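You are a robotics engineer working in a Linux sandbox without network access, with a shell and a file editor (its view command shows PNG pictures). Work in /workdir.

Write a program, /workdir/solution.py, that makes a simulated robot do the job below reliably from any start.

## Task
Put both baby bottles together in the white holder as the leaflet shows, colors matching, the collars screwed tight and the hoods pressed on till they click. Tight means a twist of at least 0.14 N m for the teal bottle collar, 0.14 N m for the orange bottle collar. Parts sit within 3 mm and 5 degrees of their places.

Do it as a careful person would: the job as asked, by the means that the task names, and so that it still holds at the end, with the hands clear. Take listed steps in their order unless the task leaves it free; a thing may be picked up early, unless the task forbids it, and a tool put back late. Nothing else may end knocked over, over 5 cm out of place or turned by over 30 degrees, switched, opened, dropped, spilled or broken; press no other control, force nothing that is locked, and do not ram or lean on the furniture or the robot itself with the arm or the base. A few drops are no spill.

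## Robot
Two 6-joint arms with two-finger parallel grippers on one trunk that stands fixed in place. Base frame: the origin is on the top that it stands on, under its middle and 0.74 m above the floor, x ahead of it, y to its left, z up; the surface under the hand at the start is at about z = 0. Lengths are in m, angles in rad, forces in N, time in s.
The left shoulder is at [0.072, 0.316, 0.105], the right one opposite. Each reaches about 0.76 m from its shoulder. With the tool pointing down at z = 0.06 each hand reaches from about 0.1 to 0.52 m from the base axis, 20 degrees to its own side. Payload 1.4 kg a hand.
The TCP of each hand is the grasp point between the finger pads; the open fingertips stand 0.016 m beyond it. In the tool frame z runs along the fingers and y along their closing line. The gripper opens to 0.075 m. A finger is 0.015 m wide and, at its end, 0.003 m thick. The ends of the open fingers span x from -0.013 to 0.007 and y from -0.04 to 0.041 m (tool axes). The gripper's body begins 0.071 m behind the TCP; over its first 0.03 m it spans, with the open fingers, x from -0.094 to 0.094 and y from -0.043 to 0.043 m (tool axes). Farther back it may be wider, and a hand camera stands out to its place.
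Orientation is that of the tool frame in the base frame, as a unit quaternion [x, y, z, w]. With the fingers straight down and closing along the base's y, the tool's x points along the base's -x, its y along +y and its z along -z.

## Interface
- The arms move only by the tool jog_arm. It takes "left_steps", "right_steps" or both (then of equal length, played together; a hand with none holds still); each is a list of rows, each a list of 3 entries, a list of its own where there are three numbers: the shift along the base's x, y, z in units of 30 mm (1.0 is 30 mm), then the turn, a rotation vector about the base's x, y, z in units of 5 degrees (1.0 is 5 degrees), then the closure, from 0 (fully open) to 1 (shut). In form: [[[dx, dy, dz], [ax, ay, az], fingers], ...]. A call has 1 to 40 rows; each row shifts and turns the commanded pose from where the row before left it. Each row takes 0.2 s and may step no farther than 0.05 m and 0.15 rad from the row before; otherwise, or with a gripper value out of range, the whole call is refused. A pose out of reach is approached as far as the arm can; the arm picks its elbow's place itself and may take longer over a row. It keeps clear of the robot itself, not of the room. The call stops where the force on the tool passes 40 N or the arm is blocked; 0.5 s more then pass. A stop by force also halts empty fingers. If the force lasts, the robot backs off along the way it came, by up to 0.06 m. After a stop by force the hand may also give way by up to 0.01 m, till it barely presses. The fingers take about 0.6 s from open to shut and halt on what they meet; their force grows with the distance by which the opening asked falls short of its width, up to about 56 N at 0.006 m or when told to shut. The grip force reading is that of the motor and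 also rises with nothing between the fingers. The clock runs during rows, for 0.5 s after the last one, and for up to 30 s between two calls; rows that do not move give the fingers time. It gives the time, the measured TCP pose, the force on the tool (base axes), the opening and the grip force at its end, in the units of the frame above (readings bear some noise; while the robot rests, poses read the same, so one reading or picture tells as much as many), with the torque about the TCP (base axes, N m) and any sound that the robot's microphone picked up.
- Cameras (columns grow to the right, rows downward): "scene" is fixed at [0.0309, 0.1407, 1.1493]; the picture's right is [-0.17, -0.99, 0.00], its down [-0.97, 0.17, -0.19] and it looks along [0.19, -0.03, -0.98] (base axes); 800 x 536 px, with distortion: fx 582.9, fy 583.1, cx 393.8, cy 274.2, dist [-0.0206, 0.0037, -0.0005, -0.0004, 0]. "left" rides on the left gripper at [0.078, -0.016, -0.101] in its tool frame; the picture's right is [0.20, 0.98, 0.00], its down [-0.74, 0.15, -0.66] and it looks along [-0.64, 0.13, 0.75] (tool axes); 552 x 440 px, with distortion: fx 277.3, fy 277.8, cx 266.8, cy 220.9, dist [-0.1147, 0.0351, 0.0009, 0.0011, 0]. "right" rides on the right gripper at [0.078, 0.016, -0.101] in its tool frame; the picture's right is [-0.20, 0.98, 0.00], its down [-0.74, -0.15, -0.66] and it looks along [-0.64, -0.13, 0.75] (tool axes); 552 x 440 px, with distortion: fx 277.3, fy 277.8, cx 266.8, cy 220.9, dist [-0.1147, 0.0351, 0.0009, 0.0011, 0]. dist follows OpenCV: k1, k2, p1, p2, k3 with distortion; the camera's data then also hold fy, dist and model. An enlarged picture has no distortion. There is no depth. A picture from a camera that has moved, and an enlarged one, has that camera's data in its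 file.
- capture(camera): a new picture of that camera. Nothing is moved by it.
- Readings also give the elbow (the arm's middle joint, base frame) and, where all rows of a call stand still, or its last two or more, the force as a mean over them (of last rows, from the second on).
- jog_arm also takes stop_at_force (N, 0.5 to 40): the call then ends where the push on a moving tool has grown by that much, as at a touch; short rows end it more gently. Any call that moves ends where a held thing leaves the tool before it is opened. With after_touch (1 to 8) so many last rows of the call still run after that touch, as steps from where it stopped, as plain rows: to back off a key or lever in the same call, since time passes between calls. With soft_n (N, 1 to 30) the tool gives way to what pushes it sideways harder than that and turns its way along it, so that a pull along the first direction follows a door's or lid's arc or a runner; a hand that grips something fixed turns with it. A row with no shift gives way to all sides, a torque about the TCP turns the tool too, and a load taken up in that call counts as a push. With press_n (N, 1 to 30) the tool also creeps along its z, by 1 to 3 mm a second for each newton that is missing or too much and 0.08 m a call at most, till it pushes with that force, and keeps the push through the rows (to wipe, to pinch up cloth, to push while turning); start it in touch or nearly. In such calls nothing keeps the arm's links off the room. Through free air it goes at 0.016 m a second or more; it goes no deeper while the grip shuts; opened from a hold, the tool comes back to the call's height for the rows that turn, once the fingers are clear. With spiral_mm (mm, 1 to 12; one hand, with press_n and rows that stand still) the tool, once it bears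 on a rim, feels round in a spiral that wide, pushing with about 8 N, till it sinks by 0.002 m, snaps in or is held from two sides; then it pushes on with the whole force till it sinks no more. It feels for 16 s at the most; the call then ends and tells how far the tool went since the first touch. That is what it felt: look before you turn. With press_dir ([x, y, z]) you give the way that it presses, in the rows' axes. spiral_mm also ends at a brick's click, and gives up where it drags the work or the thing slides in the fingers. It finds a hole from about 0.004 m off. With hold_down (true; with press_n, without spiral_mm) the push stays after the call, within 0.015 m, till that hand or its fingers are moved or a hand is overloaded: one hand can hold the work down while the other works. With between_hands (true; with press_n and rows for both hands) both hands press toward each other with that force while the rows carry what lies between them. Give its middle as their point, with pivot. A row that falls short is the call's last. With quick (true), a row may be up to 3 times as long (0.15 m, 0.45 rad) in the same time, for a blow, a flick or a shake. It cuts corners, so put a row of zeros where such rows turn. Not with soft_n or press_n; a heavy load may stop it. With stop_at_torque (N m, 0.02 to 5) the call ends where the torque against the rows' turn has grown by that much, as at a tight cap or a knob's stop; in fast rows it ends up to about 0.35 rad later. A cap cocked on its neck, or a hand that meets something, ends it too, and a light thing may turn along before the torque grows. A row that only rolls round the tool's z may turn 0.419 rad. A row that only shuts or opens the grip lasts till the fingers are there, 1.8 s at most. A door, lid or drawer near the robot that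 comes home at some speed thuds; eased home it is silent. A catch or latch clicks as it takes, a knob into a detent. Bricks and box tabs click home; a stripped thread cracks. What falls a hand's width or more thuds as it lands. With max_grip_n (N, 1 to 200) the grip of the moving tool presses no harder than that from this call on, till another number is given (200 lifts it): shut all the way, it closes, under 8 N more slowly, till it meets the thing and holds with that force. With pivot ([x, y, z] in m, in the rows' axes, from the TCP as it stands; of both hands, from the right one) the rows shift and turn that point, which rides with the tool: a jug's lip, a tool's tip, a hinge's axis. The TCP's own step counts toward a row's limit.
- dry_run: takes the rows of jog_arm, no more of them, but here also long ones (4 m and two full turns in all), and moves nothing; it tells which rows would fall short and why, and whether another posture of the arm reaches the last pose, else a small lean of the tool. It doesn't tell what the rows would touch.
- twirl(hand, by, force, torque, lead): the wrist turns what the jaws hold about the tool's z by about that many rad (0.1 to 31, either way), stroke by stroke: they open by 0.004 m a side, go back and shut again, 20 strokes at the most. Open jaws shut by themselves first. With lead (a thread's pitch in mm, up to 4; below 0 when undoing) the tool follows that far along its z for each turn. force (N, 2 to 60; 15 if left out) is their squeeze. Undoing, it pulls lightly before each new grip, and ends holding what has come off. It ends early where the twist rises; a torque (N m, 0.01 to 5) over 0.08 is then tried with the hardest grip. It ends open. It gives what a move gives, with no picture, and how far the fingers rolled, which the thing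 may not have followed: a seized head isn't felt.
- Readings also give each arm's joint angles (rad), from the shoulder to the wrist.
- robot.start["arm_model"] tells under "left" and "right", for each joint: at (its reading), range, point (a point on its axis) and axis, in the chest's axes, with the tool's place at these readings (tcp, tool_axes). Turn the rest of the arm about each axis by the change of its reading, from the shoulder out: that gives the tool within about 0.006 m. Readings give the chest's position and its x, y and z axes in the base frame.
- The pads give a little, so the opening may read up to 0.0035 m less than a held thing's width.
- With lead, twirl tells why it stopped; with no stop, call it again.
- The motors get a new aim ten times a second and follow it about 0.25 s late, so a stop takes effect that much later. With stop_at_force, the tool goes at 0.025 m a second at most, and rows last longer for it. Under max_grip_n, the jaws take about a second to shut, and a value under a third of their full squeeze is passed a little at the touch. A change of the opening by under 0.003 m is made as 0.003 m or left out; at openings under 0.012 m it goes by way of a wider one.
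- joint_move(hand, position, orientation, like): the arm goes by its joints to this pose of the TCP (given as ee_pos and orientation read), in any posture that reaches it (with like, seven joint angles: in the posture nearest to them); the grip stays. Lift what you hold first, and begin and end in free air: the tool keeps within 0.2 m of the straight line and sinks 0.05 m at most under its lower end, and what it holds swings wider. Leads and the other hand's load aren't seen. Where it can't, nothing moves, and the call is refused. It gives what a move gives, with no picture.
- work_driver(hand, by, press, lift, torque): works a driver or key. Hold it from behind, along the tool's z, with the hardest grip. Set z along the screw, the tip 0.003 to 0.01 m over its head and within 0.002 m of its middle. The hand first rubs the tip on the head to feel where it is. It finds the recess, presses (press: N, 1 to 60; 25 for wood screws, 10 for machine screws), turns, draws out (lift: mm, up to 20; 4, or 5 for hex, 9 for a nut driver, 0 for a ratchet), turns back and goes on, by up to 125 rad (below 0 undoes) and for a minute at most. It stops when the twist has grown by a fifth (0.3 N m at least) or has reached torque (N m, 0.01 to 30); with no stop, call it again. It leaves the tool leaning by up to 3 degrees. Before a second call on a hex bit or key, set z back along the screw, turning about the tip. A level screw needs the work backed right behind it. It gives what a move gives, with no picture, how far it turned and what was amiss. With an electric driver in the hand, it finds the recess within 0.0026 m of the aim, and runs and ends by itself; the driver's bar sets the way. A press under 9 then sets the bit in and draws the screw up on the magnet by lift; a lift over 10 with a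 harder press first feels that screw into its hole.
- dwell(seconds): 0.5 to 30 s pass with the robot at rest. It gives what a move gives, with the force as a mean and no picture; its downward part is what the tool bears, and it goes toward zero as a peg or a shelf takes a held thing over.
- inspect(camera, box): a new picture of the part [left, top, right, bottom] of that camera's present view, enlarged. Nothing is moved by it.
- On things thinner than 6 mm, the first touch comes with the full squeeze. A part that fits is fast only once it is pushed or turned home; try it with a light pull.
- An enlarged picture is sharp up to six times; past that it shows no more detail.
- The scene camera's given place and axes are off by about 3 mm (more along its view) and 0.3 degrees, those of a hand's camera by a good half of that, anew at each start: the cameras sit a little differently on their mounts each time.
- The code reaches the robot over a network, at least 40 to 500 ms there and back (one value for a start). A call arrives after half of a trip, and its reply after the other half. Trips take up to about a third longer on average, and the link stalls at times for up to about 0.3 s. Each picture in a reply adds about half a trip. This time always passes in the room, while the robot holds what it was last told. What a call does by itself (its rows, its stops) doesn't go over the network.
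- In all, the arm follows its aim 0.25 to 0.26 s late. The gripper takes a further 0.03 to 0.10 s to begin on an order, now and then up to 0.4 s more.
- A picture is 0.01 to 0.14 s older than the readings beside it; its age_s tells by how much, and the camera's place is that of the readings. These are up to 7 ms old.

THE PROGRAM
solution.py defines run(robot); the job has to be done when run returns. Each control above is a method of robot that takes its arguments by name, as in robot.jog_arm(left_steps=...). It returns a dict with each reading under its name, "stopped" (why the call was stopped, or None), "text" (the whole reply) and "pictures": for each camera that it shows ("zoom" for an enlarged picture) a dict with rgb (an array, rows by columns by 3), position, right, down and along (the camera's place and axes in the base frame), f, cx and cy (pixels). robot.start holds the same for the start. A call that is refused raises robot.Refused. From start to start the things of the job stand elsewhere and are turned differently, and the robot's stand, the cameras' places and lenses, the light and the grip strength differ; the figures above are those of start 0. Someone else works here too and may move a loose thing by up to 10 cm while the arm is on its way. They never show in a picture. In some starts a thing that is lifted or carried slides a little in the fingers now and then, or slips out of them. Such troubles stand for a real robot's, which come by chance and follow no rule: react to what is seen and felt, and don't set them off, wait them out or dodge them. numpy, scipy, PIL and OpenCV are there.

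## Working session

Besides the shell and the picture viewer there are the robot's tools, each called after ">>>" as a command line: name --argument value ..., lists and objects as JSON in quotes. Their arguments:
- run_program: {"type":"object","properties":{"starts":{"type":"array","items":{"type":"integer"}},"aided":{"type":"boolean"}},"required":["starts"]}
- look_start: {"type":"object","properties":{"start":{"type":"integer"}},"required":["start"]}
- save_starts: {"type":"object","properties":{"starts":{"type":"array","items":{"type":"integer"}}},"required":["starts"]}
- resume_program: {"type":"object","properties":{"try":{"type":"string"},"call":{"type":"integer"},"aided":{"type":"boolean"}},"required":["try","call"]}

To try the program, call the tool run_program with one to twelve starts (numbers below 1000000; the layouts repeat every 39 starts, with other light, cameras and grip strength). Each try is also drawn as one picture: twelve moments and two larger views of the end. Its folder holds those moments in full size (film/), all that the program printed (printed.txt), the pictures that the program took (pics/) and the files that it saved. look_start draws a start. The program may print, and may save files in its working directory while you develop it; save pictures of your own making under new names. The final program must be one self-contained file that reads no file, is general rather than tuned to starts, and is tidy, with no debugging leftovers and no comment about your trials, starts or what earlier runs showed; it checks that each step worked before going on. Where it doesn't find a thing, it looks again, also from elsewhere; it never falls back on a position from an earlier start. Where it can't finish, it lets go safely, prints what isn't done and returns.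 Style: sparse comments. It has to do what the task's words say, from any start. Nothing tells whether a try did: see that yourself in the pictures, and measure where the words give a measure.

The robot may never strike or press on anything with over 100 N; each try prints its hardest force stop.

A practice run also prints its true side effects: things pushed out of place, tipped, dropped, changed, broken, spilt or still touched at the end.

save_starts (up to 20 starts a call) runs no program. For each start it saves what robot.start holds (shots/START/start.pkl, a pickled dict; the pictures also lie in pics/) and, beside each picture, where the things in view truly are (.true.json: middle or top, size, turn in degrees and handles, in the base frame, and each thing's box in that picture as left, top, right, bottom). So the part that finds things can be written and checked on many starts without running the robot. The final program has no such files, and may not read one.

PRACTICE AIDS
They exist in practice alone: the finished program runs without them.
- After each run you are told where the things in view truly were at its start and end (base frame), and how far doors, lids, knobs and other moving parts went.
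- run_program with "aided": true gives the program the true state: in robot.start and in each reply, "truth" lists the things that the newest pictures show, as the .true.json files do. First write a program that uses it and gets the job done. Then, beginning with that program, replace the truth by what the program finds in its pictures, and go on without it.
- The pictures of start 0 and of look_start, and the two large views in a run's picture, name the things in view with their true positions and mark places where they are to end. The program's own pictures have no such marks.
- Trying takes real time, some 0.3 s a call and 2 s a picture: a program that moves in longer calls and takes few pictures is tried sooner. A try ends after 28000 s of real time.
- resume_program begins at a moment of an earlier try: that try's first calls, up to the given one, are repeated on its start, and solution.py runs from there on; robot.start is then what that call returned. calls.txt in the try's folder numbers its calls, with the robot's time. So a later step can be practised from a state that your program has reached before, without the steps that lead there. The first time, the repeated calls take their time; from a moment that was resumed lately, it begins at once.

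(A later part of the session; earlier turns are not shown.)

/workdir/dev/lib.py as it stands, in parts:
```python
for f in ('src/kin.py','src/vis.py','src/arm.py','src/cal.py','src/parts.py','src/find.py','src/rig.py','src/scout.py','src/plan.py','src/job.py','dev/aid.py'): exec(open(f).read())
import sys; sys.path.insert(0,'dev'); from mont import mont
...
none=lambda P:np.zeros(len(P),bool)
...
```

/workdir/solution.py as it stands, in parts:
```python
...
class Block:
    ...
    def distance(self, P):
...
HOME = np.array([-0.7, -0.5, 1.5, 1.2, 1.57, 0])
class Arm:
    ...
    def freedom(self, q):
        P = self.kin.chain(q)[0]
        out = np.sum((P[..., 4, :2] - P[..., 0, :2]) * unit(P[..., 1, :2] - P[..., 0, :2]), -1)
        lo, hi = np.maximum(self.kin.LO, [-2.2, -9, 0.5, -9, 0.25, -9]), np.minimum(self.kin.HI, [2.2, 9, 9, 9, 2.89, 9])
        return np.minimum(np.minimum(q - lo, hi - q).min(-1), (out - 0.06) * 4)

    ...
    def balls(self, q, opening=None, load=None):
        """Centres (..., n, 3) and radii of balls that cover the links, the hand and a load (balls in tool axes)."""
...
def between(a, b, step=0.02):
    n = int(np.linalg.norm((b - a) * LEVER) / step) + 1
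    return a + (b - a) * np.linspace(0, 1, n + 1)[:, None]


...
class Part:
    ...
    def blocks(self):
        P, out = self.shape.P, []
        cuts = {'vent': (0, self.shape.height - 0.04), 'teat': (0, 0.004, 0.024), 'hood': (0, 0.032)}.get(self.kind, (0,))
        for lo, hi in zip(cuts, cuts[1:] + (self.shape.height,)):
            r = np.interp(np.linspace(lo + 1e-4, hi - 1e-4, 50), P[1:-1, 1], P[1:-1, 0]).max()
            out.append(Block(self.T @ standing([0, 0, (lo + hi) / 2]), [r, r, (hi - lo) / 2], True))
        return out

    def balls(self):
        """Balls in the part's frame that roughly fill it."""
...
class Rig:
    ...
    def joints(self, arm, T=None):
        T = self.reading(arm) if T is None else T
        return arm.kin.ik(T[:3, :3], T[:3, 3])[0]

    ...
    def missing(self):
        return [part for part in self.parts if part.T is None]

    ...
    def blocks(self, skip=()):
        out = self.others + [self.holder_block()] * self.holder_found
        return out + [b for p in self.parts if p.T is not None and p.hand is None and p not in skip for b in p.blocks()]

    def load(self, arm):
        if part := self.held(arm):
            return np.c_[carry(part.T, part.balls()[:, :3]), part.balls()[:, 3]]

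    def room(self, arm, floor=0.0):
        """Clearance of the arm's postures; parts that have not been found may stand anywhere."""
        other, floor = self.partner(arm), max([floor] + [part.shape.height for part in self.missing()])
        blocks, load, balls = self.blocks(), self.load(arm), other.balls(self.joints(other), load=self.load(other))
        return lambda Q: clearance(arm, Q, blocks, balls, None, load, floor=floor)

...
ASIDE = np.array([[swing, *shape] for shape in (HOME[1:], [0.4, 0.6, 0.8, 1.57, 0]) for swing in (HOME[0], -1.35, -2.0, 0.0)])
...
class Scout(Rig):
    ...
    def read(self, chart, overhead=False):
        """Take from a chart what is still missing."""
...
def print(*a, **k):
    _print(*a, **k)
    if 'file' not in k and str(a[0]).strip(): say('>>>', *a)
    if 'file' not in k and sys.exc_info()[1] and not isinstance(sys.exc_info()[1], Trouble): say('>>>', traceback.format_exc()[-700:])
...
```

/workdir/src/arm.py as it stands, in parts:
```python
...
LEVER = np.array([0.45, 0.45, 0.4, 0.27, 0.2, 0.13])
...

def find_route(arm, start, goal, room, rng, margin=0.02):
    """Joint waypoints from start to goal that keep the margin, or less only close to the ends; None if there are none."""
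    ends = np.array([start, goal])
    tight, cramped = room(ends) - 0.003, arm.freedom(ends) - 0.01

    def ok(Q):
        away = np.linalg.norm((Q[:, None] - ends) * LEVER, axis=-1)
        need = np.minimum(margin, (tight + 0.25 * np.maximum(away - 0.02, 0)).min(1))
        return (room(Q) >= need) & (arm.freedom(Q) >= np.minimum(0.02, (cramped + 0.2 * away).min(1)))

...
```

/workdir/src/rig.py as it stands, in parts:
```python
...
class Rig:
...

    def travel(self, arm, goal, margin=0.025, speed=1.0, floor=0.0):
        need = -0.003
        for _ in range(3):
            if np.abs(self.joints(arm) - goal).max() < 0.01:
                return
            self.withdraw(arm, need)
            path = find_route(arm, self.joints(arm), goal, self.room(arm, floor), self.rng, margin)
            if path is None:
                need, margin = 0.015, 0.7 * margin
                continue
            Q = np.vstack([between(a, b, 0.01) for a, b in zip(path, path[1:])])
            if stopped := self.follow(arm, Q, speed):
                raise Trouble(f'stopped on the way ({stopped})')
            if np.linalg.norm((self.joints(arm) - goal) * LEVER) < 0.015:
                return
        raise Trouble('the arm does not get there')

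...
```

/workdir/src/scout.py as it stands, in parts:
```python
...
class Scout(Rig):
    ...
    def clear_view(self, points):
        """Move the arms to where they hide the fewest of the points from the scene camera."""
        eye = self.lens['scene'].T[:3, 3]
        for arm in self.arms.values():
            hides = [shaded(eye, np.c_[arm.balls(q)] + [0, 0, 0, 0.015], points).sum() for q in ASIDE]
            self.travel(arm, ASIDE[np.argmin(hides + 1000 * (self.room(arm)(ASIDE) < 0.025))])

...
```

```bash
cd /workdir && cat dev/sim.py; cat simall; cat tcall; cat src/kin.py
```

```text
"""Kinematic smoke test with perfect sight: python dev/sim.py layouts..."""
exec(open('dev/tp.py').read().split('\nif __name__')[0])
import traceback
class Bot:
    def __init__(s,job): s.job=job; s.T={k:job.reading(a) for k,a in job.arms.items()}; s.open={k:.075 for k in s.T}; s.t=0; s.calls=0; s.grip=None
    def reply(s,**k):
        s.calls+=1; out=dict(stopped=None,t=s.t,**k)
        for a,T in s.T.items():
            tq=0.05+0.4*any(st.turned>12.5 and list(st.members)[-1].kind=='collar' and list(st.members)[-1] not in st.fast for st in s.job.stacks)
            out.update({a+'_ee_pos':T[:3,3].copy(),a+'_orientation':Rot.from_matrix(T[:3,:3]).as_quat(),a+'_opening':s.open[a],a+'_force':np.zeros(3),a+'_torque':np.array([0,0,tq])})
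        return out
    def dwell(s,seconds): s.t+=seconds; return s.reply()
    def jog_arm(s,**k):
        for a in s.T:
            rows=k.get(a+'_steps',[]); assert len(rows)<=40
            for d,r,c in rows:
                d,r=np.array(d)*.03,np.radians(np.array(r)*5); assert np.linalg.norm(d)<=.05 and np.linalg.norm(r)<=.15 and 0<=c<=1
                s.T[a]=pose(rot(r)@s.T[a][:3,:3],s.T[a][:3,3]+d); s.t+=.2
                if c<1: s.open[a]=.075*(1-c)
                elif not s.job.held(s.job.arms[a]):
                    p=min([p for p in s.job.parts if p.T is not None and p.hand is None],key=lambda p:np.linalg.norm(carry(p.T,p.level*UP)-s.job.tool(s.job.arms[a])[:3,3])-p.width)
                    s.open[a]=p.width-.002
        s.t+=.5
        return s.reply(heard='snap')
class V: name='x'
def picture(self,camera,box=None): self.robot.calls+=1; return V()
Rig.picture=picture; Rig.see=lambda *a:True; Rig.see_holder=lambda *a:True; Scout.check_table=lambda s:True
Scout.overview=lambda s:None
def pr(*a):
    e=sys.exc_info()[1]; LOG.append(' '.join(map(str,a))+('' if e is None else ' @'+'<'.join(f.name for f in traceback.extract_tb(e.__traceback__)[:0:-1]) if isinstance(e,Trouble) else traceback.format_exc()[-600:]))
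if __name__=='__main__':
  for n in map(int,sys.argv[1:]):
    job=setup(n); t0=time.time(); job.robot=Bot(job); job.calibrated=job.risen=True; job.PATIENCE=3; LOG=[]
    for p in job.missing(): p.rest(job.free_spots(p,p.attitudes()[0][:3,:3])[0])
    _p=print; print=pr; job.work(); print=_p
    print(n,job.robot.calls,'calls %.0fs cpu %.0fs'%(job.robot.t,time.time()-t0),' | '.join(LOG),flush=True)
#!/bin/sh
export OMP_NUM_THREADS=1; cd /workdir; (python dev/sim.py $(seq 0 2 38) > /tmp/a.txt 2>&1 & python dev/sim.py $(seq 1 2 38) > /tmp/b.txt 2>&1; wait); sort -n /tmp/a.txt /tmp/b.txt | grep -v 'cpu [0-9]*s Both' | cut -c1-600; cat /tmp/a.txt /tmp/b.txt | grep -c Both
#!/bin/sh
cd /workdir; export OMP_NUM_THREADS=1
python dev/tc.py 0 2 "$@" > /tmp/c0 2>&1 & python dev/tc.py 1 2 "$@" > /tmp/c1 2>&1; wait; cat /tmp/c0 /tmp/c1 | sort -n | sed 's/ pegs. cl[0-9]*//' | cut -c1-170
from collections import namedtuple

import cv2
import numpy as np
from scipy.spatial.transform import Rotation as Rot

UP = np.array([0.0, 0.0, 1.0])


def unit(v):
    v = np.asarray(v, float)
    return v / np.maximum(np.linalg.norm(v, axis=-1, keepdims=True), 1e-12)


def rot(v):
    return Rot.from_rotvec(v).as_matrix()


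def rotvec(R):
    return Rot.from_matrix(R).as_rotvec()


def pose(R, p):
    T = np.zeros(np.broadcast_shapes(np.shape(R)[:-2], np.shape(p)[:-1]) + (4, 4))
    T[..., :3, :3], T[..., :3, 3], T[..., 3, 3] = R, p, 1
    return T


def inv(T):
    return pose(T[:3, :3].T, -T[:3, :3].T @ T[:3, 3])


def tool_axes(heading, tilt=0.0):
    """Closing line level; the fingers lean from straight down toward the heading."""
    return rot(np.multiply.outer(heading, UP)) @ rot(np.multiply.outer(tilt, [0, -1, 0])) @ np.diag([-1.0, 1.0, -1.0])


class Kin:
    UPPER, FORE, BEND, WRIST, HAND, CRANK = 0.264, 0.25224, 0.24017, 0.074, 0.1663, 0.044
    LO = np.array([-2.583, -1.536, 0.035, -1.536, 0.035, -2.059])
    HI = np.array([3.019, 2.059, 3.054, 1.536, 3.107, 2.059])

    def __init__(self, side):
        self.s = 1.0 if side == 'right' else -1.0
        self.base = np.array([0.06, -0.3 * self.s, 0.105])

    def chain(self, q):
        """Joint points, joint axes and tool pose for joint angles q (..., 6)."""
        q = np.asarray(q, float)
        a = self.s * q[..., 0]
        zero = np.zeros_like(a)
        out = np.stack([np.cos(a), np.sin(a), zero], -1)
        lat = np.stack([-np.sin(a), np.cos(a), zero], -1)
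        ray = lambda t: out * np.sin(t)[..., None] + UP * np.cos(t)[..., None]
        sh = self.base + 0.02 * out
        el = sh + self.UPPER * ray(q[..., 1])
        w4 = el + self.FORE * ray(q[..., 1] + q[..., 2] - self.BEND)
        phi = q[..., 1] + q[..., 2] + q[..., 3]
        d, n = ray(phi), ray(phi + np.pi / 2)
        w5 = w4 + self.WRIST * d
        b = (self.s * (q[..., 4] - np.pi / 2))[..., None]
        z = d * np.cos(b) - lat * np.sin(b)
        y0 = lat * np.cos(b) + d * np.sin(b)
        c = (self.s * q[..., 5])[..., None]
        x = n * np.cos(c) + y0 * np.sin(c)
        R = np.stack([x, np.cross(z, x), z], -1)
        p = w5 + self.HAND * z + self.CRANK * x
        points = np.stack([self.base + 0 * sh, sh, el, w4, w5, w5], -2)
        axes = np.stack([self.s * UP + 0 * sh, lat, lat, lat, self.s * n, self.s * z], -2)
        return points, axes, R, p

    def fk(self, q):
        return pose(*self.chain(q)[2:])

    def ik(self, R, p):
        """Joint angles (..., 6) with the elbow up, and the margin to the nearest limit."""
        R, p = np.asarray(R, float), np.asarray(p, float)
        x, z = R[..., 0], R[..., 2]
        w = p - self.HAND * z - self.CRANK * x - self.base
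        a = np.arctan2(w[..., 1], w[..., 0])
        zero = np.zeros_like(a)
        out = np.stack([np.cos(a), np.sin(a), zero], -1)
        lat = np.stack([-np.sin(a), np.cos(a), zero], -1)
        dot = lambda u, v: np.sum(u * v, -1)
        b = -np.arcsin(np.clip(dot(z, lat), -1, 1))
        phi = (np.arctan2(dot(z, out), z[..., 2] + zero) + 0.8) % (2 * np.pi) - 0.8
        d = out * np.sin(phi)[..., None] + UP * np.cos(phi)[..., None]
        n = out * np.cos(phi)[..., None] - UP * np.sin(phi)[..., None]
        y0 = lat * np.cos(b)[..., None] + d * np.sin(b)[..., None]
        c = np.arctan2(dot(x, y0), dot(x, n))
        r = dot(w, out) - 0.02 - self.WRIST * np.sin(phi)
        h = w[..., 2] - self.WRIST * np.cos(phi)
        cos = (r * r + h * h - self.UPPER ** 2 - self.FORE ** 2) / (2 * self.UPPER * self.FORE)
        e = np.arccos(np.clip(cos, -1, 1))
        q2 = np.arctan2(r, h) - np.arctan2(self.FORE * np.sin(e), self.UPPER + self.FORE * np.cos(e))
        q3 = e + self.BEND
        q = np.stack([self.s * a, q2, q3, phi - q2 - q3, np.pi / 2 + self.s * b, self.s * c], -1)
        margin = np.minimum(q - self.LO, self.HI - q).min(-1)
        return q, np.minimum(margin, np.where(np.abs(cos) < 1, e - 0.3, -1.0))
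```

```bash
cd /workdir && ./mk && cat > dev/st.py <<'E'
# load a saved state offline: job = state(run, call, {side: joints})
exec(open('solution.py').read())
import pickle,io,zlib,sys,time
np.set_printoptions(suppress=True,precision=3,linewidth=200)
def state(run,call):
    class L(pickle.Unpickler):
        def persistent_load(s,i): return None if i in('robot','none') else globals()[i]
    return L(io.BytesIO(zlib.decompress(open(f'runs/{run}/v/state{call}.bin','rb').read()))).load()
E
cat > /tmp/a.py <<'E'
exec(open('dev/st.py').read())
j=state('048_start170',77)
for s,a in j.arms.items():
    q=j.joints(a); print(s,q,'room here/home',j.room(a)(np.array([q,HOME])),'free',a.freedom(q))
    for g in (HOME,*ASIDE): print('  ',g,j.room(a)(g[None]))
print([p.name for p in j.missing()])
for b in j.others: print(b.T[:3,3],b.half,b.round)
a=j.arms['left']
for q in (j.joints(a),HOME):
    C,r=a.balls(q)
    for b in j.blocks():
        d=b.distance(C)-r
        if d.min()<0.03: print(q,'ball',d.argmin(),d.min().round(3),b.T[:3,3],b.half)
Q=between(j.joints(a),HOME); print(j.room(a)(Q)); print(a.freedom(Q))
E
OMP_NUM_THREADS=1 python /tmp/a.py
```

```text
left [0.002 0.409 0.579 0.808 1.575 0.001] room here/home [0.    0.047] free 0.07863181886713355
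   [-0.7  -0.5   1.5   1.2   1.57  0.  ] [0.047]
   [-0.7  -0.5   1.5   1.2   1.57  0.  ] [0.047]
   [-1.35 -0.5   1.5   1.2   1.57  0.  ] [0.043]
   [-2.   -0.5   1.5   1.2   1.57  0.  ] [0.037]
   [ 0.   -0.5   1.5   1.2   1.57  0.  ] [0.047]
   [-0.7   0.4   0.6   0.8   1.57  0.  ] [0.]
   [-1.35  0.4   0.6   0.8   1.57  0.  ] [0.022]
   [-2.    0.4   0.6   0.8   1.57  0.  ] [0.05]
   [0.   0.4  0.6  0.8  1.57 0.  ] [0.001]
right [-2.002  0.396  0.611  0.797  1.563 -0.002] room here/home [0.05 0.05] free 0.1107149886370421
   [-0.7  -0.5   1.5   1.2   1.57  0.  ] [0.05]
   [-0.7  -0.5   1.5   1.2   1.57  0.  ] [0.05]
   [-1.35 -0.5   1.5   1.2   1.57  0.  ] [0.05]
   [-2.   -0.5   1.5   1.2   1.57  0.  ] [0.05]
   [ 0.   -0.5   1.5   1.2   1.57  0.  ] [0.05]
   [-0.7   0.4   0.6   0.8   1.57  0.  ] [0.05]
   [-1.35  0.4   0.6   0.8   1.57  0.  ] [0.05]
   [-2.    0.4   0.6   0.8   1.57  0.  ] [0.05]
   [0.   0.4  0.6  0.8  1.57 0.  ] [0.05]
['short bottle']
[ 0.22  -0.911  0.   ] [0.009 0.006 0.019] False
[ 0.22 -0.88  0.  ] [0.015 0.006 0.019] False
[ 0.22  -0.802  0.   ] [0.059 0.006 0.019] False
[ 0.22  -0.718  0.   ] [0.022 0.006 0.019] False
[ 0.253 -0.599  0.   ] [0.015 0.014 0.04 ] False
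[ 0.303 -0.773  0.   ] [0.04  0.067 0.114] False
[ 0.377 -0.584  0.   ] [0.013 0.012 0.034] False
[0.404 0.378 0.   ] [0.012 0.012 0.047] True
[0.404 0.433 0.   ] [0.012 0.012 0.047] True
[ 0.404  0.333 -0.01 ] [0.135 0.034 0.016] False
[0.563 0.161 0.136] [0.007 0.217 0.155] False
[0.628 0.159 0.06 ] [0.055 0.21  0.06 ] False
[ 0.581 -0.798  0.136] [0.007 0.217 0.155] False
[ 0.646 -0.797  0.06 ] [0.055 0.21  0.06 ] False
[0.002 0.409 0.579 0.808 1.575 0.001] ball 0 0.0 [0.168 0.339 0.07 ] [0.028 0.028 0.07 ]
[0.    0.002 0.003 0.004 0.005 0.007 0.008 0.009 0.011 0.012 0.014 0.015 0.017 0.018 0.02  0.022 0.023 0.025 0.026 0.028 0.029 0.031 0.032 0.034 0.035 0.037 0.038 0.04  0.041 0.042 0.044 0.045 0.046
 0.047]
[0.079 0.107 0.134 0.162 0.19  0.218 0.246 0.274 0.302 0.33  0.358 0.386 0.414 0.442 0.47  0.497 0.525 0.526 0.514 0.502 0.49  0.478 0.467 0.455 0.443 0.431 0.419 0.407 0.395 0.38  0.352 0.323 0.296
 0.268]
```

```bash
cd /workdir; grep "read chart2" runs/048_start170/trace.txt | cut -c1-900; python - <<'E'
import cv2
im=cv2.imread('/workdir/runs/048_start170/v/chart2.jpg'); print(im.shape)
cv2.imwrite('/tmp/m1.png',im[450:950,550:1250])
E
grep -n ">>>" runs/048_start174/trace.txt; for r in 037_start116 038_start125 046_start196; do ls runs/$r/v | grep state | tr '\n' ' ' | cut -c1-100; echo; done; sed -n 58,66p runs/038_start125/calls.txt | tr '\n' ';'; echo; sed -n 56,63p runs/037_start116/calls.txt | tr '\n' ';'; echo;  sed -n 66,74p runs/046_start196/calls.txt | tr '\n' ';'
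```

```text
  75  167   read chart2 15s h1.00 s0.86 others 14 missing: ['short bottle'] guess: ['short bottle(243,-755)', 'short bottle(350,-843)', 'short bottle(359,-806)', 'short bottle(306,-736)', 'short bottle(306,-736)', 'short vent(232,-802)', 'short vent(243,-516)', 'teat(316,-443)', 'teat(228,-689)', 'orange collar(271,-858)', 'orange collar(278,-877)', 'orange collar(263,-839)', 'orange hood(270,-841)', 'orange hood(291,-885)', 'tall bottle(233,-724)', 'tall bottle(340,-776)', 'tall bottle(239,-752)', 'tall bottle(234,-673)', 'tall bottle(239,-823)', 'tall bottle(339,-758)', 'tall vent(403,-820)', 'tall vent(402,-745)', 'teal collar(392,-573)', 'teal collar(327,-580)', 'short bottle(184,38)']
(1000, 1900, 3)
151: 277  500 >>> Trouble: the teat is not where it was
221: 419  696 >>> Trouble: the teal collar does not go down
262: 516  903 >>> Trouble: no way to get the orange collar to its place
367: 767 1360 >>> Both bottles are together.
state118.bin state162.bin state185.bin state2.bin state217.bin state242.bin state273.bin state309.bi

state102.bin state122.bin state156.bin state191.bin state2.bin state225.bin state249.bin state280.bi

state133.bin state169.bin state2.bin state205.bin state229.bin state261.bin state268.bin state291.bi

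58 147.8 s inspect;59 152.8 s jog_arm;60 154.2 s dwell;61 154.4 s inspect;62 158.8 s jog_arm;63 162.9 s jog_arm;64 164.0 s jog_arm;65 165.0 s jog_arm;66 165.9 s jog_arm;
56 130.7 s jog_arm;57 131.9 s dwell;58 132.1 s inspect;59 136.3 s jog_arm;60 137.1 s jog_arm;61 138.0 s jog_arm;62 138.8 s jog_arm;63 139.6 s jog_arm;
66 145.5 s inspect;67 145.8 s capture;68 153.4 s jog_arm;69 159.9 s jog_arm;70 160.8 s jog_arm;71 161.8 s jog_arm;72 162.7 s jog_arm;73 163.5 s jog_arm;74 166.9 s jog_arm;
```

View /tmp/m1.png

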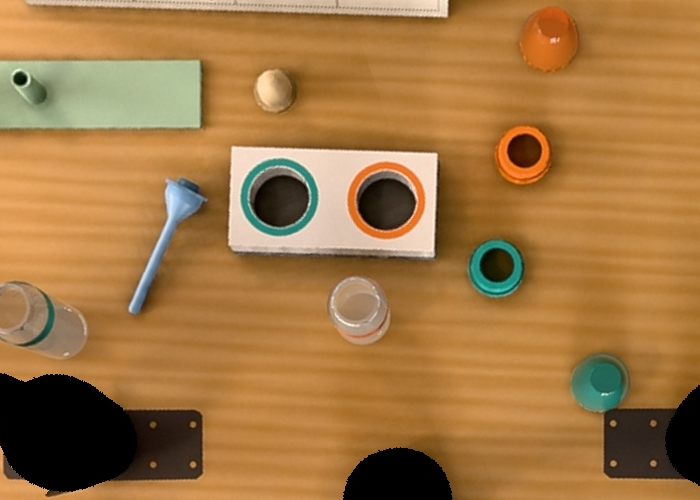

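```bash
cd /workdir && sed -n 186,285p runs/048_start174/trace.txt | grep -v stroke | cut -c1-170
```

```text
 356  619  -> True
 356  619 plan orange collar _
 356  619  -> 0 None 0.00 None wNone
 356  619 plan teal collar _
 356  619  -> 1.31 L 0.70 None w0.056
 356  619 take L teal collar 0.70
 360  628  see teal collar v111 l True  q0.95/1.00 (135,-161,9) t0 err(-3,-1,-1) T0
 366  634  lower True (-0.2,0.1,-0.2) [ 1. -2.  0.]
 367  637  shut 54.7
 370  640  see teal collar v113 l True  q0.92/0.92 (135,-161,44) t0 err(-4,-1,-1) T0 in(-1.0,-0.4,7.2) -40
 370  640 place L teal collar teal-stack
 373  646  see teal collar v114 l True  q0.88/0.92 q0.88/0.92 (308,-46,213) t0 err(-1,-2,-1) T0 in(-0.9,-0.4,7.1) -40
 373  646  see teal-stack v114 l True  q0.71/0.60 q0.71/0.60 (309,-44,76) t0 err(-0,-1,0) T0
 373  646  see teat v114 l True  q0.75/1.00 q0.75/1.00 (310,-43,168) t0 err(-0,-0,0) T0
 377  651  see teal collar v115 l True  q0.91/0.87 (309,-42,173) t0 err(-1,-1,-1) T0 in(-0.9,-0.4,7.0) -40
 377  651  see teal-stack v115 l True  q0.75/0.69 q0.76/0.69 (308,-43,76) t0 err(-1,-0,-0) T0
 377  651  see teat v115 l True  q0.89/0.69 q0.83/0.54 (310,-44,167) t0 err(-0,-1,-1) T0
 383  658  lower True (1.0,-3.9,4.3) [1. 0. 5.]
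 385  659  see teal collar v116 l True  q0.91/0.78 (310,-47,155) t1 err(-2,-2,-2) T1 in(-0.8,-0.4,6.9) -40
 388  663  see teal collar v117 l True  q0.91/0.86 (308,-39,168) t2 err(-2,-1,-0) T2 in(-0.8,-0.5,6.9) -41
 388  663  see teal-stack v117 l True  q0.68/0.65 q0.69/0.66 (309,-44,75) t0 err(-0,-1,-1) T0
 388  663  see teat v117 l True  q0.84/0.55 q0.83/0.56 (309,-42,167) t0 err(-1,-0,-1) T0
 393  668  lower False (-0.6,-1.7,6.6) [-3.  4. -1.]
 396  671  see teal collar v118 l True  q0.91/0.86 (309,-43,171) t0 err(-2,-1,-1) T0 in(-0.8,-0.5,6.9) -41
 396  671  see teal-stack v118 l True  q0.75/0.70 q0.78/0.70 (308,-43,76) t0 err(-1,-0,0) T0
 396  671  see teat v118 l True  q0.57/0.73 q0.72/0.63 (309,-45,167) t1 err(-2,-1,-1) T0
 401  677  lower False (-0.1,-0.6,8.8) [-3.  2. -1.]
 404  679  see teal collar v119 l True  q0.93/0.85 (308,-41,172) t0 err(-2,-1,-1) T0 in(-0.8,-0.4,6.8) -41
 404  679  see teal-stack v119 l True  q0.81/0.70 q0.80/0.70 (308,-44,76) t0 err(-1,-1,0) T0
 404  679  see teat v119 l True  q0.84/0.66 q0.78/0.67 (308,-45,168) t0 err(-2,-1,-0) T0
 409  685  lower False (-0.7,-1.6,8.6) [0. 1. 0.]
 412  687  see teal collar v120 l True  q0.92/0.85 (307,-40,170) t1 err(-3,-2,-0) T1 in(-0.8,-0.4,6.8) -41
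 412  687  see teal-stack v120 l True  q0.76/0.67 q0.81/0.67 (307,-44,76) t0 err(-2,-1,-0) T0
 412  687  see teat v120 l True  q0.88/0.47 q0.87/0.50 (308,-45,167) t0 err(-3,-1,-1) T0
 418  694  lower False (-0.3,0.8,9.2) [-2.  3. -2.]
 419  696 >>> Trouble: the teal collar does not go down
 419  696 set_aside L teal collar
 424  706  lower True (-0.2,-0.3,-0.6) [-3.  2.  1.]
 428  711 survey
 431  718  holder v121 s True  q0.99/0.39 s0 (319,-96) err(-1,-2)
 432  718 plan orange collar _
 432  718  -> 0 None 0.00 None wNone
 432  718 plan teal collar _
 432  718  -> 1.31 R 0.70 None w0.056
 432  718 take R teal collar 0.70
 436  730  see teal collar v123 r True  q0.98/1.00 (268,64,10) t0 err(-1,-3,0) T0
 442  736  lower True (-0.6,-0.2,0.3) [0. 0. 1.]
 443  739  shut 53.8
 446  742  see teal collar v125 r True  q0.95/0.91 (268,64,47) t0 err(-1,-3,0) T0 in(-1.2,0.2,7.9) -40
 446  742 place R teal collar teal-stack
 450  750  see teal collar v126 r True  q0.87/0.90 q0.87/0.90 (308,-45,212) t0 err(0,-4,-1) T0 in(-1.2,0.2,8.0) -40
 450  750  see teal-stack v126 r True  q0.77/0.58 q0.76/0.59 (309,-47,76) t0 err(0,-4,0) T0
 450  750  see teat v126 r True  q0.77/1.00 q0.77/1.00 (310,-48,168) t0 err(-1,-5,0) T0
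 454  755  see teal collar v127 r True  q0.89/0.86 q0.89/0.86 (308,-47,174) t0 err(-1,-3,-0) T0 in(-1.2,0.2,8.1) -40
 454  755  see teal-stack v127 r True  q0.81/0.68 q0.81/0.68 (308,-47,76) t0 err(-1,-4,0) T0
 454  755  see teat v127 r True  q0.80/0.68 q0.70/0.49 (309,-47,168) t0 err(-2,-4,0) T0
 458  760  lower True (-0.4,-0.0,-0.1) [2. 2. 1.]
 460  761  see teal collar v128 r True  q0.91/0.70 (308,-47,151) t0 err(-1,-2,0) T0 in(-1.3,0.1,8.0) -40
 462  764 sits R teal collar teal-stack
 464  766  see teal-stack v129 r True  q0.86/0.42 q0.86/0.42 (308,-48,76) t0 err(-1,-3,-0) T0
 464  766  see teal collar v129 r True  q0.94/0.83 (308,-48,151) t0 err(-1,-3,-0) T0
 464  766  -> True
 464  766 screw teal-stack
 464  766  sweep teal-stack teal collar (308,-48,132)
 464  766   -> R 0.17 [33]
 468  771  see teal-stack v130 r True  q0.92/0.88 (309,-47,76) t0 err(-0,-2,0) T0
 516  903  see teal collar v131 r True  q0.95/0.83 (310,-47,146) t0 err(-1,-3,1) T0
 516  903  sunk 5.4
 516  903 plan orange collar _
 516  903  -> 0 None 0.00 None wNone
 516  903 >>> Trouble: no way to get the orange collar to its place
 518  908 survey
 521  914  holder v132 s True  q0.98/0.40 s0 (319,-96) err(-1,-2)
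 522  914  overview
 529  920   leaflets scene ['1.61(593,-879)', '1.53(598,-49)'] (605,-59)
 536  930   leaflets scene ['1.52(598,-49)', '1.57(593,-880)'] (605,-59)
 536  930   read chart10 1s h1.00 s0.92 others 14 missing: ['orange collar'] guess: ['orange collar(377,-623)', 'orange collar(146,-343)']
 543  937   leaflets scene ['1.52(598,-49)', '1.58(594,-882)'] (605,-59)
 543  937   read chart11 1s h1.00 s0.92 others 14 missing: ['orange collar'] guess: ['orange collar(377,-623)', 'orange collar(146,-343)']
 544  945  peer (146,-343,0)
 548  954   read chart12 1s h1.00 s0.92 others 14 missing: [] guess: []
 548  954    + orange collar (154,-357,10) t0 err(1,-2,0) T0
 548  954 plan orange collar _
 548  954  -> 0.53 R -0.17 (204,-86,0) w0.012
 548  954 take R orange collar -0.17
 552  969  see orange collar v150 r True  q0.93/0.93 (151,-356,10) t0 err(-2,-1,-0) T0
 558  976  lower True (0.1,0.5,-0.3) [ 1. -1.  1.]
 559  978  shut 9.6
 562  981  see orange collar v152 r False  q0.58/0.69 q0.62/0.68 (150,-357,42) t1 err(-2,3,-8) T22 in(-1.2,-20.2,10.8) 11
 562  981  see orange collar v152 r True  q0.62/0.68 q0.57/0.70 (149,-360,50) t18 err(-3,0,0) T22 in(-1.1,-19.9,2.6) 24
 562  981 set_down R orange collar (204,-86,0)
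 566  998  see orange collar v153 r True  q0.66/0.67 q0.65/0.67 (204,-86,41) t1 err(-0,-3,1) T23 in(-0.8,-19.6,1.8) 24
 571 1004  lower False (0.9,-0.9,10.4) [-2.  0.  1.]
 573 1007 plan orange collar _
```

```bash
cd /workdir && python - <<'E'
def sub(p,a,b):
    s=open(p).read(); assert s.count(a)==1,(p,a); open(p,'w').write(s.replace(a,b))
sub('src/arm.py','''def find_route(arm, start, goal, room, rng, margin=0.02):
    """Joint waypoints from start to goal that keep the margin, or less only close to the ends; None if there are none."""''',
'''def find_route(arm, start, goal, room, rng, margin, slope):
    """Joint waypoints from start to goal that keep the margin, or gain it at that slope from a tight end; None if there are none."""''')
sub('src/arm.py','(tight + 0.25 * np.maximum(away - 0.02, 0))','(tight + slope * np.maximum(away - 0.02, 0))')
sub('src/rig.py','''    def travel(self, arm, goal, margin=0.025, speed=1.0, floor=0.0):
        need = -0.003
''','''    def travel(self, arm, goal, margin=0.025, speed=1.0, floor=0.0, within=0.015):
        """Go to the joint readings round all obstacles; where the way is tight, more slowly and with less room."""
        need, slope = -0.003, 0.25
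''')
sub('src/rig.py','self.rng, margin)\n            if path is None:\n                need, margin = 0.015, 0.7 * margin',
'self.rng, margin, slope)\n            if path is None:\n                need, margin, slope, speed = 0.015, 0.7 * margin, 0.3 * slope, min(speed, 0.5)')
sub('src/rig.py','* LEVER) < 0.015:','* LEVER) < within:')
sub('src/scout.py','self.travel(arm, ASIDE[np.argmin(hides + 1000 * (self.room(arm)(ASIDE) < 0.025))])','self.travel(arm, ASIDE[np.argmin(hides + 1000 * (self.room(arm)(ASIDE) < 0.025))], within=0.04)')
E
./mk; grep -n "find_route" solution.py; cat dev/tp.py; sed -n 1,40p dev/td.py; ls shots | wc -l
```

```text
587:def find_route(arm, start, goal, room, rng, margin, slope):
1259:            path = find_route(arm, self.joints(arm), goal, self.room(arm, floor), self.rng, margin, slope)
exec(open('dev/lib.py').read())
import json
TN = {'tall bottle': 'tall baby bottle', 'short bottle': 'short baby bottle', 'tall vent': 'long vent tube', 'short vent': 'short vent tube', 'teat': 'wide teat'}
tname=lambda n: TN.get(n) or n.replace(' ',' bottle ')
class Top:
    def bare(s,P): return (P[...,0]>0)&(P[...,0]<.62)&(abs(P[...,1])<.75)
def setup(s):
    f=f'/tmp/lay{s}.pkl'
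    if not os.path.exists(f):
        exec(open('dev/td.py').read().split("if __name__")[0].split('\n',1)[1],globals())
        job,c=chart(s); job.try_holder=lambda *a:False; job.read_furniture(c); th=truth_of(s); v=job.lens['scene']; v.name,v.q='scene',None; job.picture=lambda c:v; job.read_leaflets('scene')
        try:
            for cam in('left','right'): th+=[o for o in json.load(open(f'shots/{s}/pics/000_{cam}.true.json'))['things'] if not any(o['centre']==p['centre'] for p in th)]
        except Exception as e: print(e)
        pickle.dump((th,(job.stand,job.leaflets),job.pegs),open(f,'wb'))
    th,places,pegs=pickle.load(open(f,'rb')); th=list(th)
    job=Job(Fake(s)); job.table=Top(); (job.stand,job.leaflets),job.pegs=places,pegs
    for a in job.arms.values(): job.now[a.side+'_ee_pos']=a.kin.fk(HOME)[:3,3]; job.now[a.side+'_orientation']=Rot.from_matrix(a.kin.fk(HOME)[:3,:3]).as_quat()
    job.holder_found=True; job.move_holder(truthT(next(o for o in th if o['name']=='bottle holder')))
    for p in job.parts:
        o=next((o for o in th if o['name']==tname(p.name)),None)
        if o: th.remove(o); p.rest(truthT(o))
    job.clutter=[Block(pose(rot([0,0,np.radians(o['yaw'])]),o['centre']),np.array(o['size'])/2) for o in th if not any(k in o['name'] for k in('holder','stand','leaflet'))]
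    job.furnish(); return job
def chain(job,p,seat):
    txt=p.kind[0]
    for _ in range(4):
        pl=job.plan(p,seat)
        if not pl.arm: return txt+'NONE'
        txt+='%s%d%s%s'%(pl.arm.side[0].upper(),round(np.degrees(pl.lean)),"'%d"%p.holds.index(pl.hold)*(pl.hold is not p.holds[0]),'' if pl.score>.8 else '(%.2f)'%pl.score)
        if pl.relay is None: return txt
        p.rest(pl.relay); txt+='>'
    return txt+'LOOP'
import os
if __name__=='__main__':
 for s in map(int,sys.argv[1:]):
  job=setup(s); t0=time.time(); out=[]
  for step in range(5):
    for st in job.stacks:
        p=st.parts[step]; seat=job.seat(p,st)
        txt=chain(job,p,seat) if p.T is not None else p.kind[0]+'?'
        p.rest(seat.T); st.members[p]=st.height(p); st.steady()
        try:
            if step==3: a,l,h=job.sweep(st,p,st.above(st.height(p)-.009)); txt+='~%d'%(5*len(h)-5)
            if step==4: job.stiffest(st,p)
        except Trouble: txt+='NOROOM'
        out.append(txt)
  print(s,' '.join(o if any(k in o for k in('(','>','N','?')) else '.'+o[o.find('~'):]*('~' in o) for o in out),'%.0fs'%(time.time()-t0),flush=True)
exec(open('dev/lib.py').read())
import json,os
def armballs(job,grow=0.02):
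    out=[]
    for a in job.arms.values():
        C,r=a.balls(job.joints(a)); out.append(np.c_[C,r+grow])
    return np.vstack(out)
def truth_of(n):
    th=json.load(open(f'shots/{n%39}/pics/000_scene.true.json'))['things']
    if n%39==31: th.append({'name':'wide teat','centre':[0.406,0.39,0.012],'size':[.042,.042,.038],'yaw':-22,'tilt':115})
    return th
def chart(n):
    if n<39:
        job=Job(Fake(n)); v=job.lens['scene']; c=Chart('scene',v.T[:3,3]); c.add(v,armballs(job))
    else:
        L=pickle.load(open(f'tiles/{n}.pkl','rb')); job=Job(Fake(n%39)); c=Chart('scene',L[0]['T'][:3,3])
        for e in L: c.add(logview(e),e['balls']+[0,0,0,.02])
    c.colour(); return job,c
if __name__=='__main__':
    ims=[]
    for n in map(int,sys.argv[1:]):
        job,c=chart(n); m=c.maps
        im=sum(m[t][...,None]*np.array(col) for t,col in((TEAL,(0,160,160)),(ORANGE,(255,110,0)),(BLUE,(0,0,255)),(GREEN,(0,200,0)),(WHITE,(110,110,110)),(CREAM,(130,0,60))))
        ims.append(cv2.resize(np.hstack([c.rgb[100:,50:1850],np.clip(im,0,255).astype(np.uint8)[100:,50:1850]]),None,fx=.5,fy=.5,interpolation=cv2.INTER_AREA))
    cv2.imwrite('/tmp/m.png',np.vstack(ims)[...,::-1])
59
```

```bash
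cd /workdir && ls && cat mk && cat dev/st.py && wc -l src/* solution.py && cat simall
```

```text
__pycache__
dev
mk
pics
pp
pr
pv
res
runs
shots
simall
sm
solution.py
src
src_old1
src_old2
src_old3
src_old4
src_old5
src_old6
src_old7
src_old8
start0
tcall
tiles
tpall
tr
tsall
v
vw
#!/bin/sh
cd /workdir; cat src/kin.py src/vis.py src/arm.py src/cal.py src/parts.py src/find.py src/rig.py src/scout.py src/plan.py src/job.py "$@" > solution.py; python -m py_compile solution.py
# load a saved state offline: job = state(run, call, {side: joints})
exec(open('solution.py').read())
import pickle,io,zlib,sys,time
np.set_printoptions(suppress=True,precision=3,linewidth=200)
def state(run,call):
    class L(pickle.Unpickler):
        def persistent_load(s,i): return None if i in('robot','none') else globals()[i]
    return L(io.BytesIO(zlib.decompress(open(f'runs/{run}/v/state{call}.bin','rb').read()))).load()
   235 src/arm.py
    87 src/cal.py
   196 src/find.py
   357 src/job.py
    99 src/kin.py
   186 src/parts.py
   150 src/plan.py
   302 src/rig.py
   326 src/scout.py
   296 src/vis.py
  2234 solution.py
  4468 total
#!/bin/sh
export OMP_NUM_THREADS=1; cd /workdir; (python dev/sim.py $(seq 0 2 38) > /tmp/a.txt 2>&1 & python dev/sim.py $(seq 1 2 38) > /tmp/b.txt 2>&1; wait); sort -n /tmp/a.txt /tmp/b.txt | grep -v 'cpu [0-9]*s Both' | cut -c1-600; cat /tmp/a.txt /tmp/b.txt | grep -c Both
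```

```bash
cd /workdir && diff -r src_old8 src
```

```text
diff -r src_old8/arm.py src/arm.py
192,193c192,193
< def find_route(arm, start, goal, room, rng, margin=0.02):
<     """Joint waypoints from start to goal that keep the margin, or less only close to the ends; None if there are none."""
---
> def find_route(arm, start, goal, room, rng, margin, slope):
>     """Joint waypoints from start to goal that keep the margin, or gain it at that slope from a tight end; None if there are none."""
199c199
<         need = np.minimum(margin, (tight + 0.25 * np.maximum(away - 0.02, 0)).min(1))
---
>         need = np.minimum(margin, (tight + slope * np.maximum(away - 0.02, 0)).min(1))
diff -r src_old8/parts.py src/parts.py
8,9c8,11
< def vent_shape(h):
<     return Lathe([(3, 0), (5, 2), (5, h - 41), (17.4, h - 20), (17.4, h - 11), (21, h - 11), (21, h - 8), (10, h - 8), (10, h)], BLUE)
---
> def vent_shape(h, held=False):
>     """In the fingers, the creases of its flange show how the vent leans."""
>     profile = [(3, 0), (5, 2), (5, h - 41), (17.4, h - 20), (17.4, h - 11), (21, h - 11), (21, h - 8), (10, h - 8), (10, h)]
>     return Lathe(profile, BLUE, [], [(21, h - 11), (21, h - 8), (10, h)] * held)
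60a63,64
>         if self.hand and self.kind == 'vent':
>             return vent_shape(1000 * self.shape.height, True)
diff -r src_old8/rig.py src/rig.py
153,154c153,155
<     def travel(self, arm, goal, margin=0.025, speed=1.0, floor=0.0):
<         need = -0.003
---
>     def travel(self, arm, goal, margin=0.025, speed=1.0, floor=0.0, within=0.015):
>         """Go to the joint readings round all obstacles; where the way is tight, more slowly and with less room."""
>         need, slope = -0.003, 0.25
159c160
<             path = find_route(arm, self.joints(arm), goal, self.room(arm, floor), self.rng, margin)
---
>             path = find_route(arm, self.joints(arm), goal, self.room(arm, floor), self.rng, margin, slope)
161c162
<                 need, margin = 0.015, 0.7 * margin
---
>                 need, margin, slope, speed = 0.015, 0.7 * margin, 0.3 * slope, min(speed, 0.5)
166c167
<             if np.linalg.norm((self.joints(arm) - goal) * LEVER) < 0.015:
---
>             if np.linalg.norm((self.joints(arm) - goal) * LEVER) < within:
diff -r src_old8/scout.py src/scout.py
45c45
<             self.travel(arm, ASIDE[np.argmin(hides + 1000 * (self.room(arm)(ASIDE) < 0.025))])
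---
>             self.travel(arm, ASIDE[np.argmin(hides + 1000 * (self.room(arm)(ASIDE) < 0.025))], within=0.04)
```

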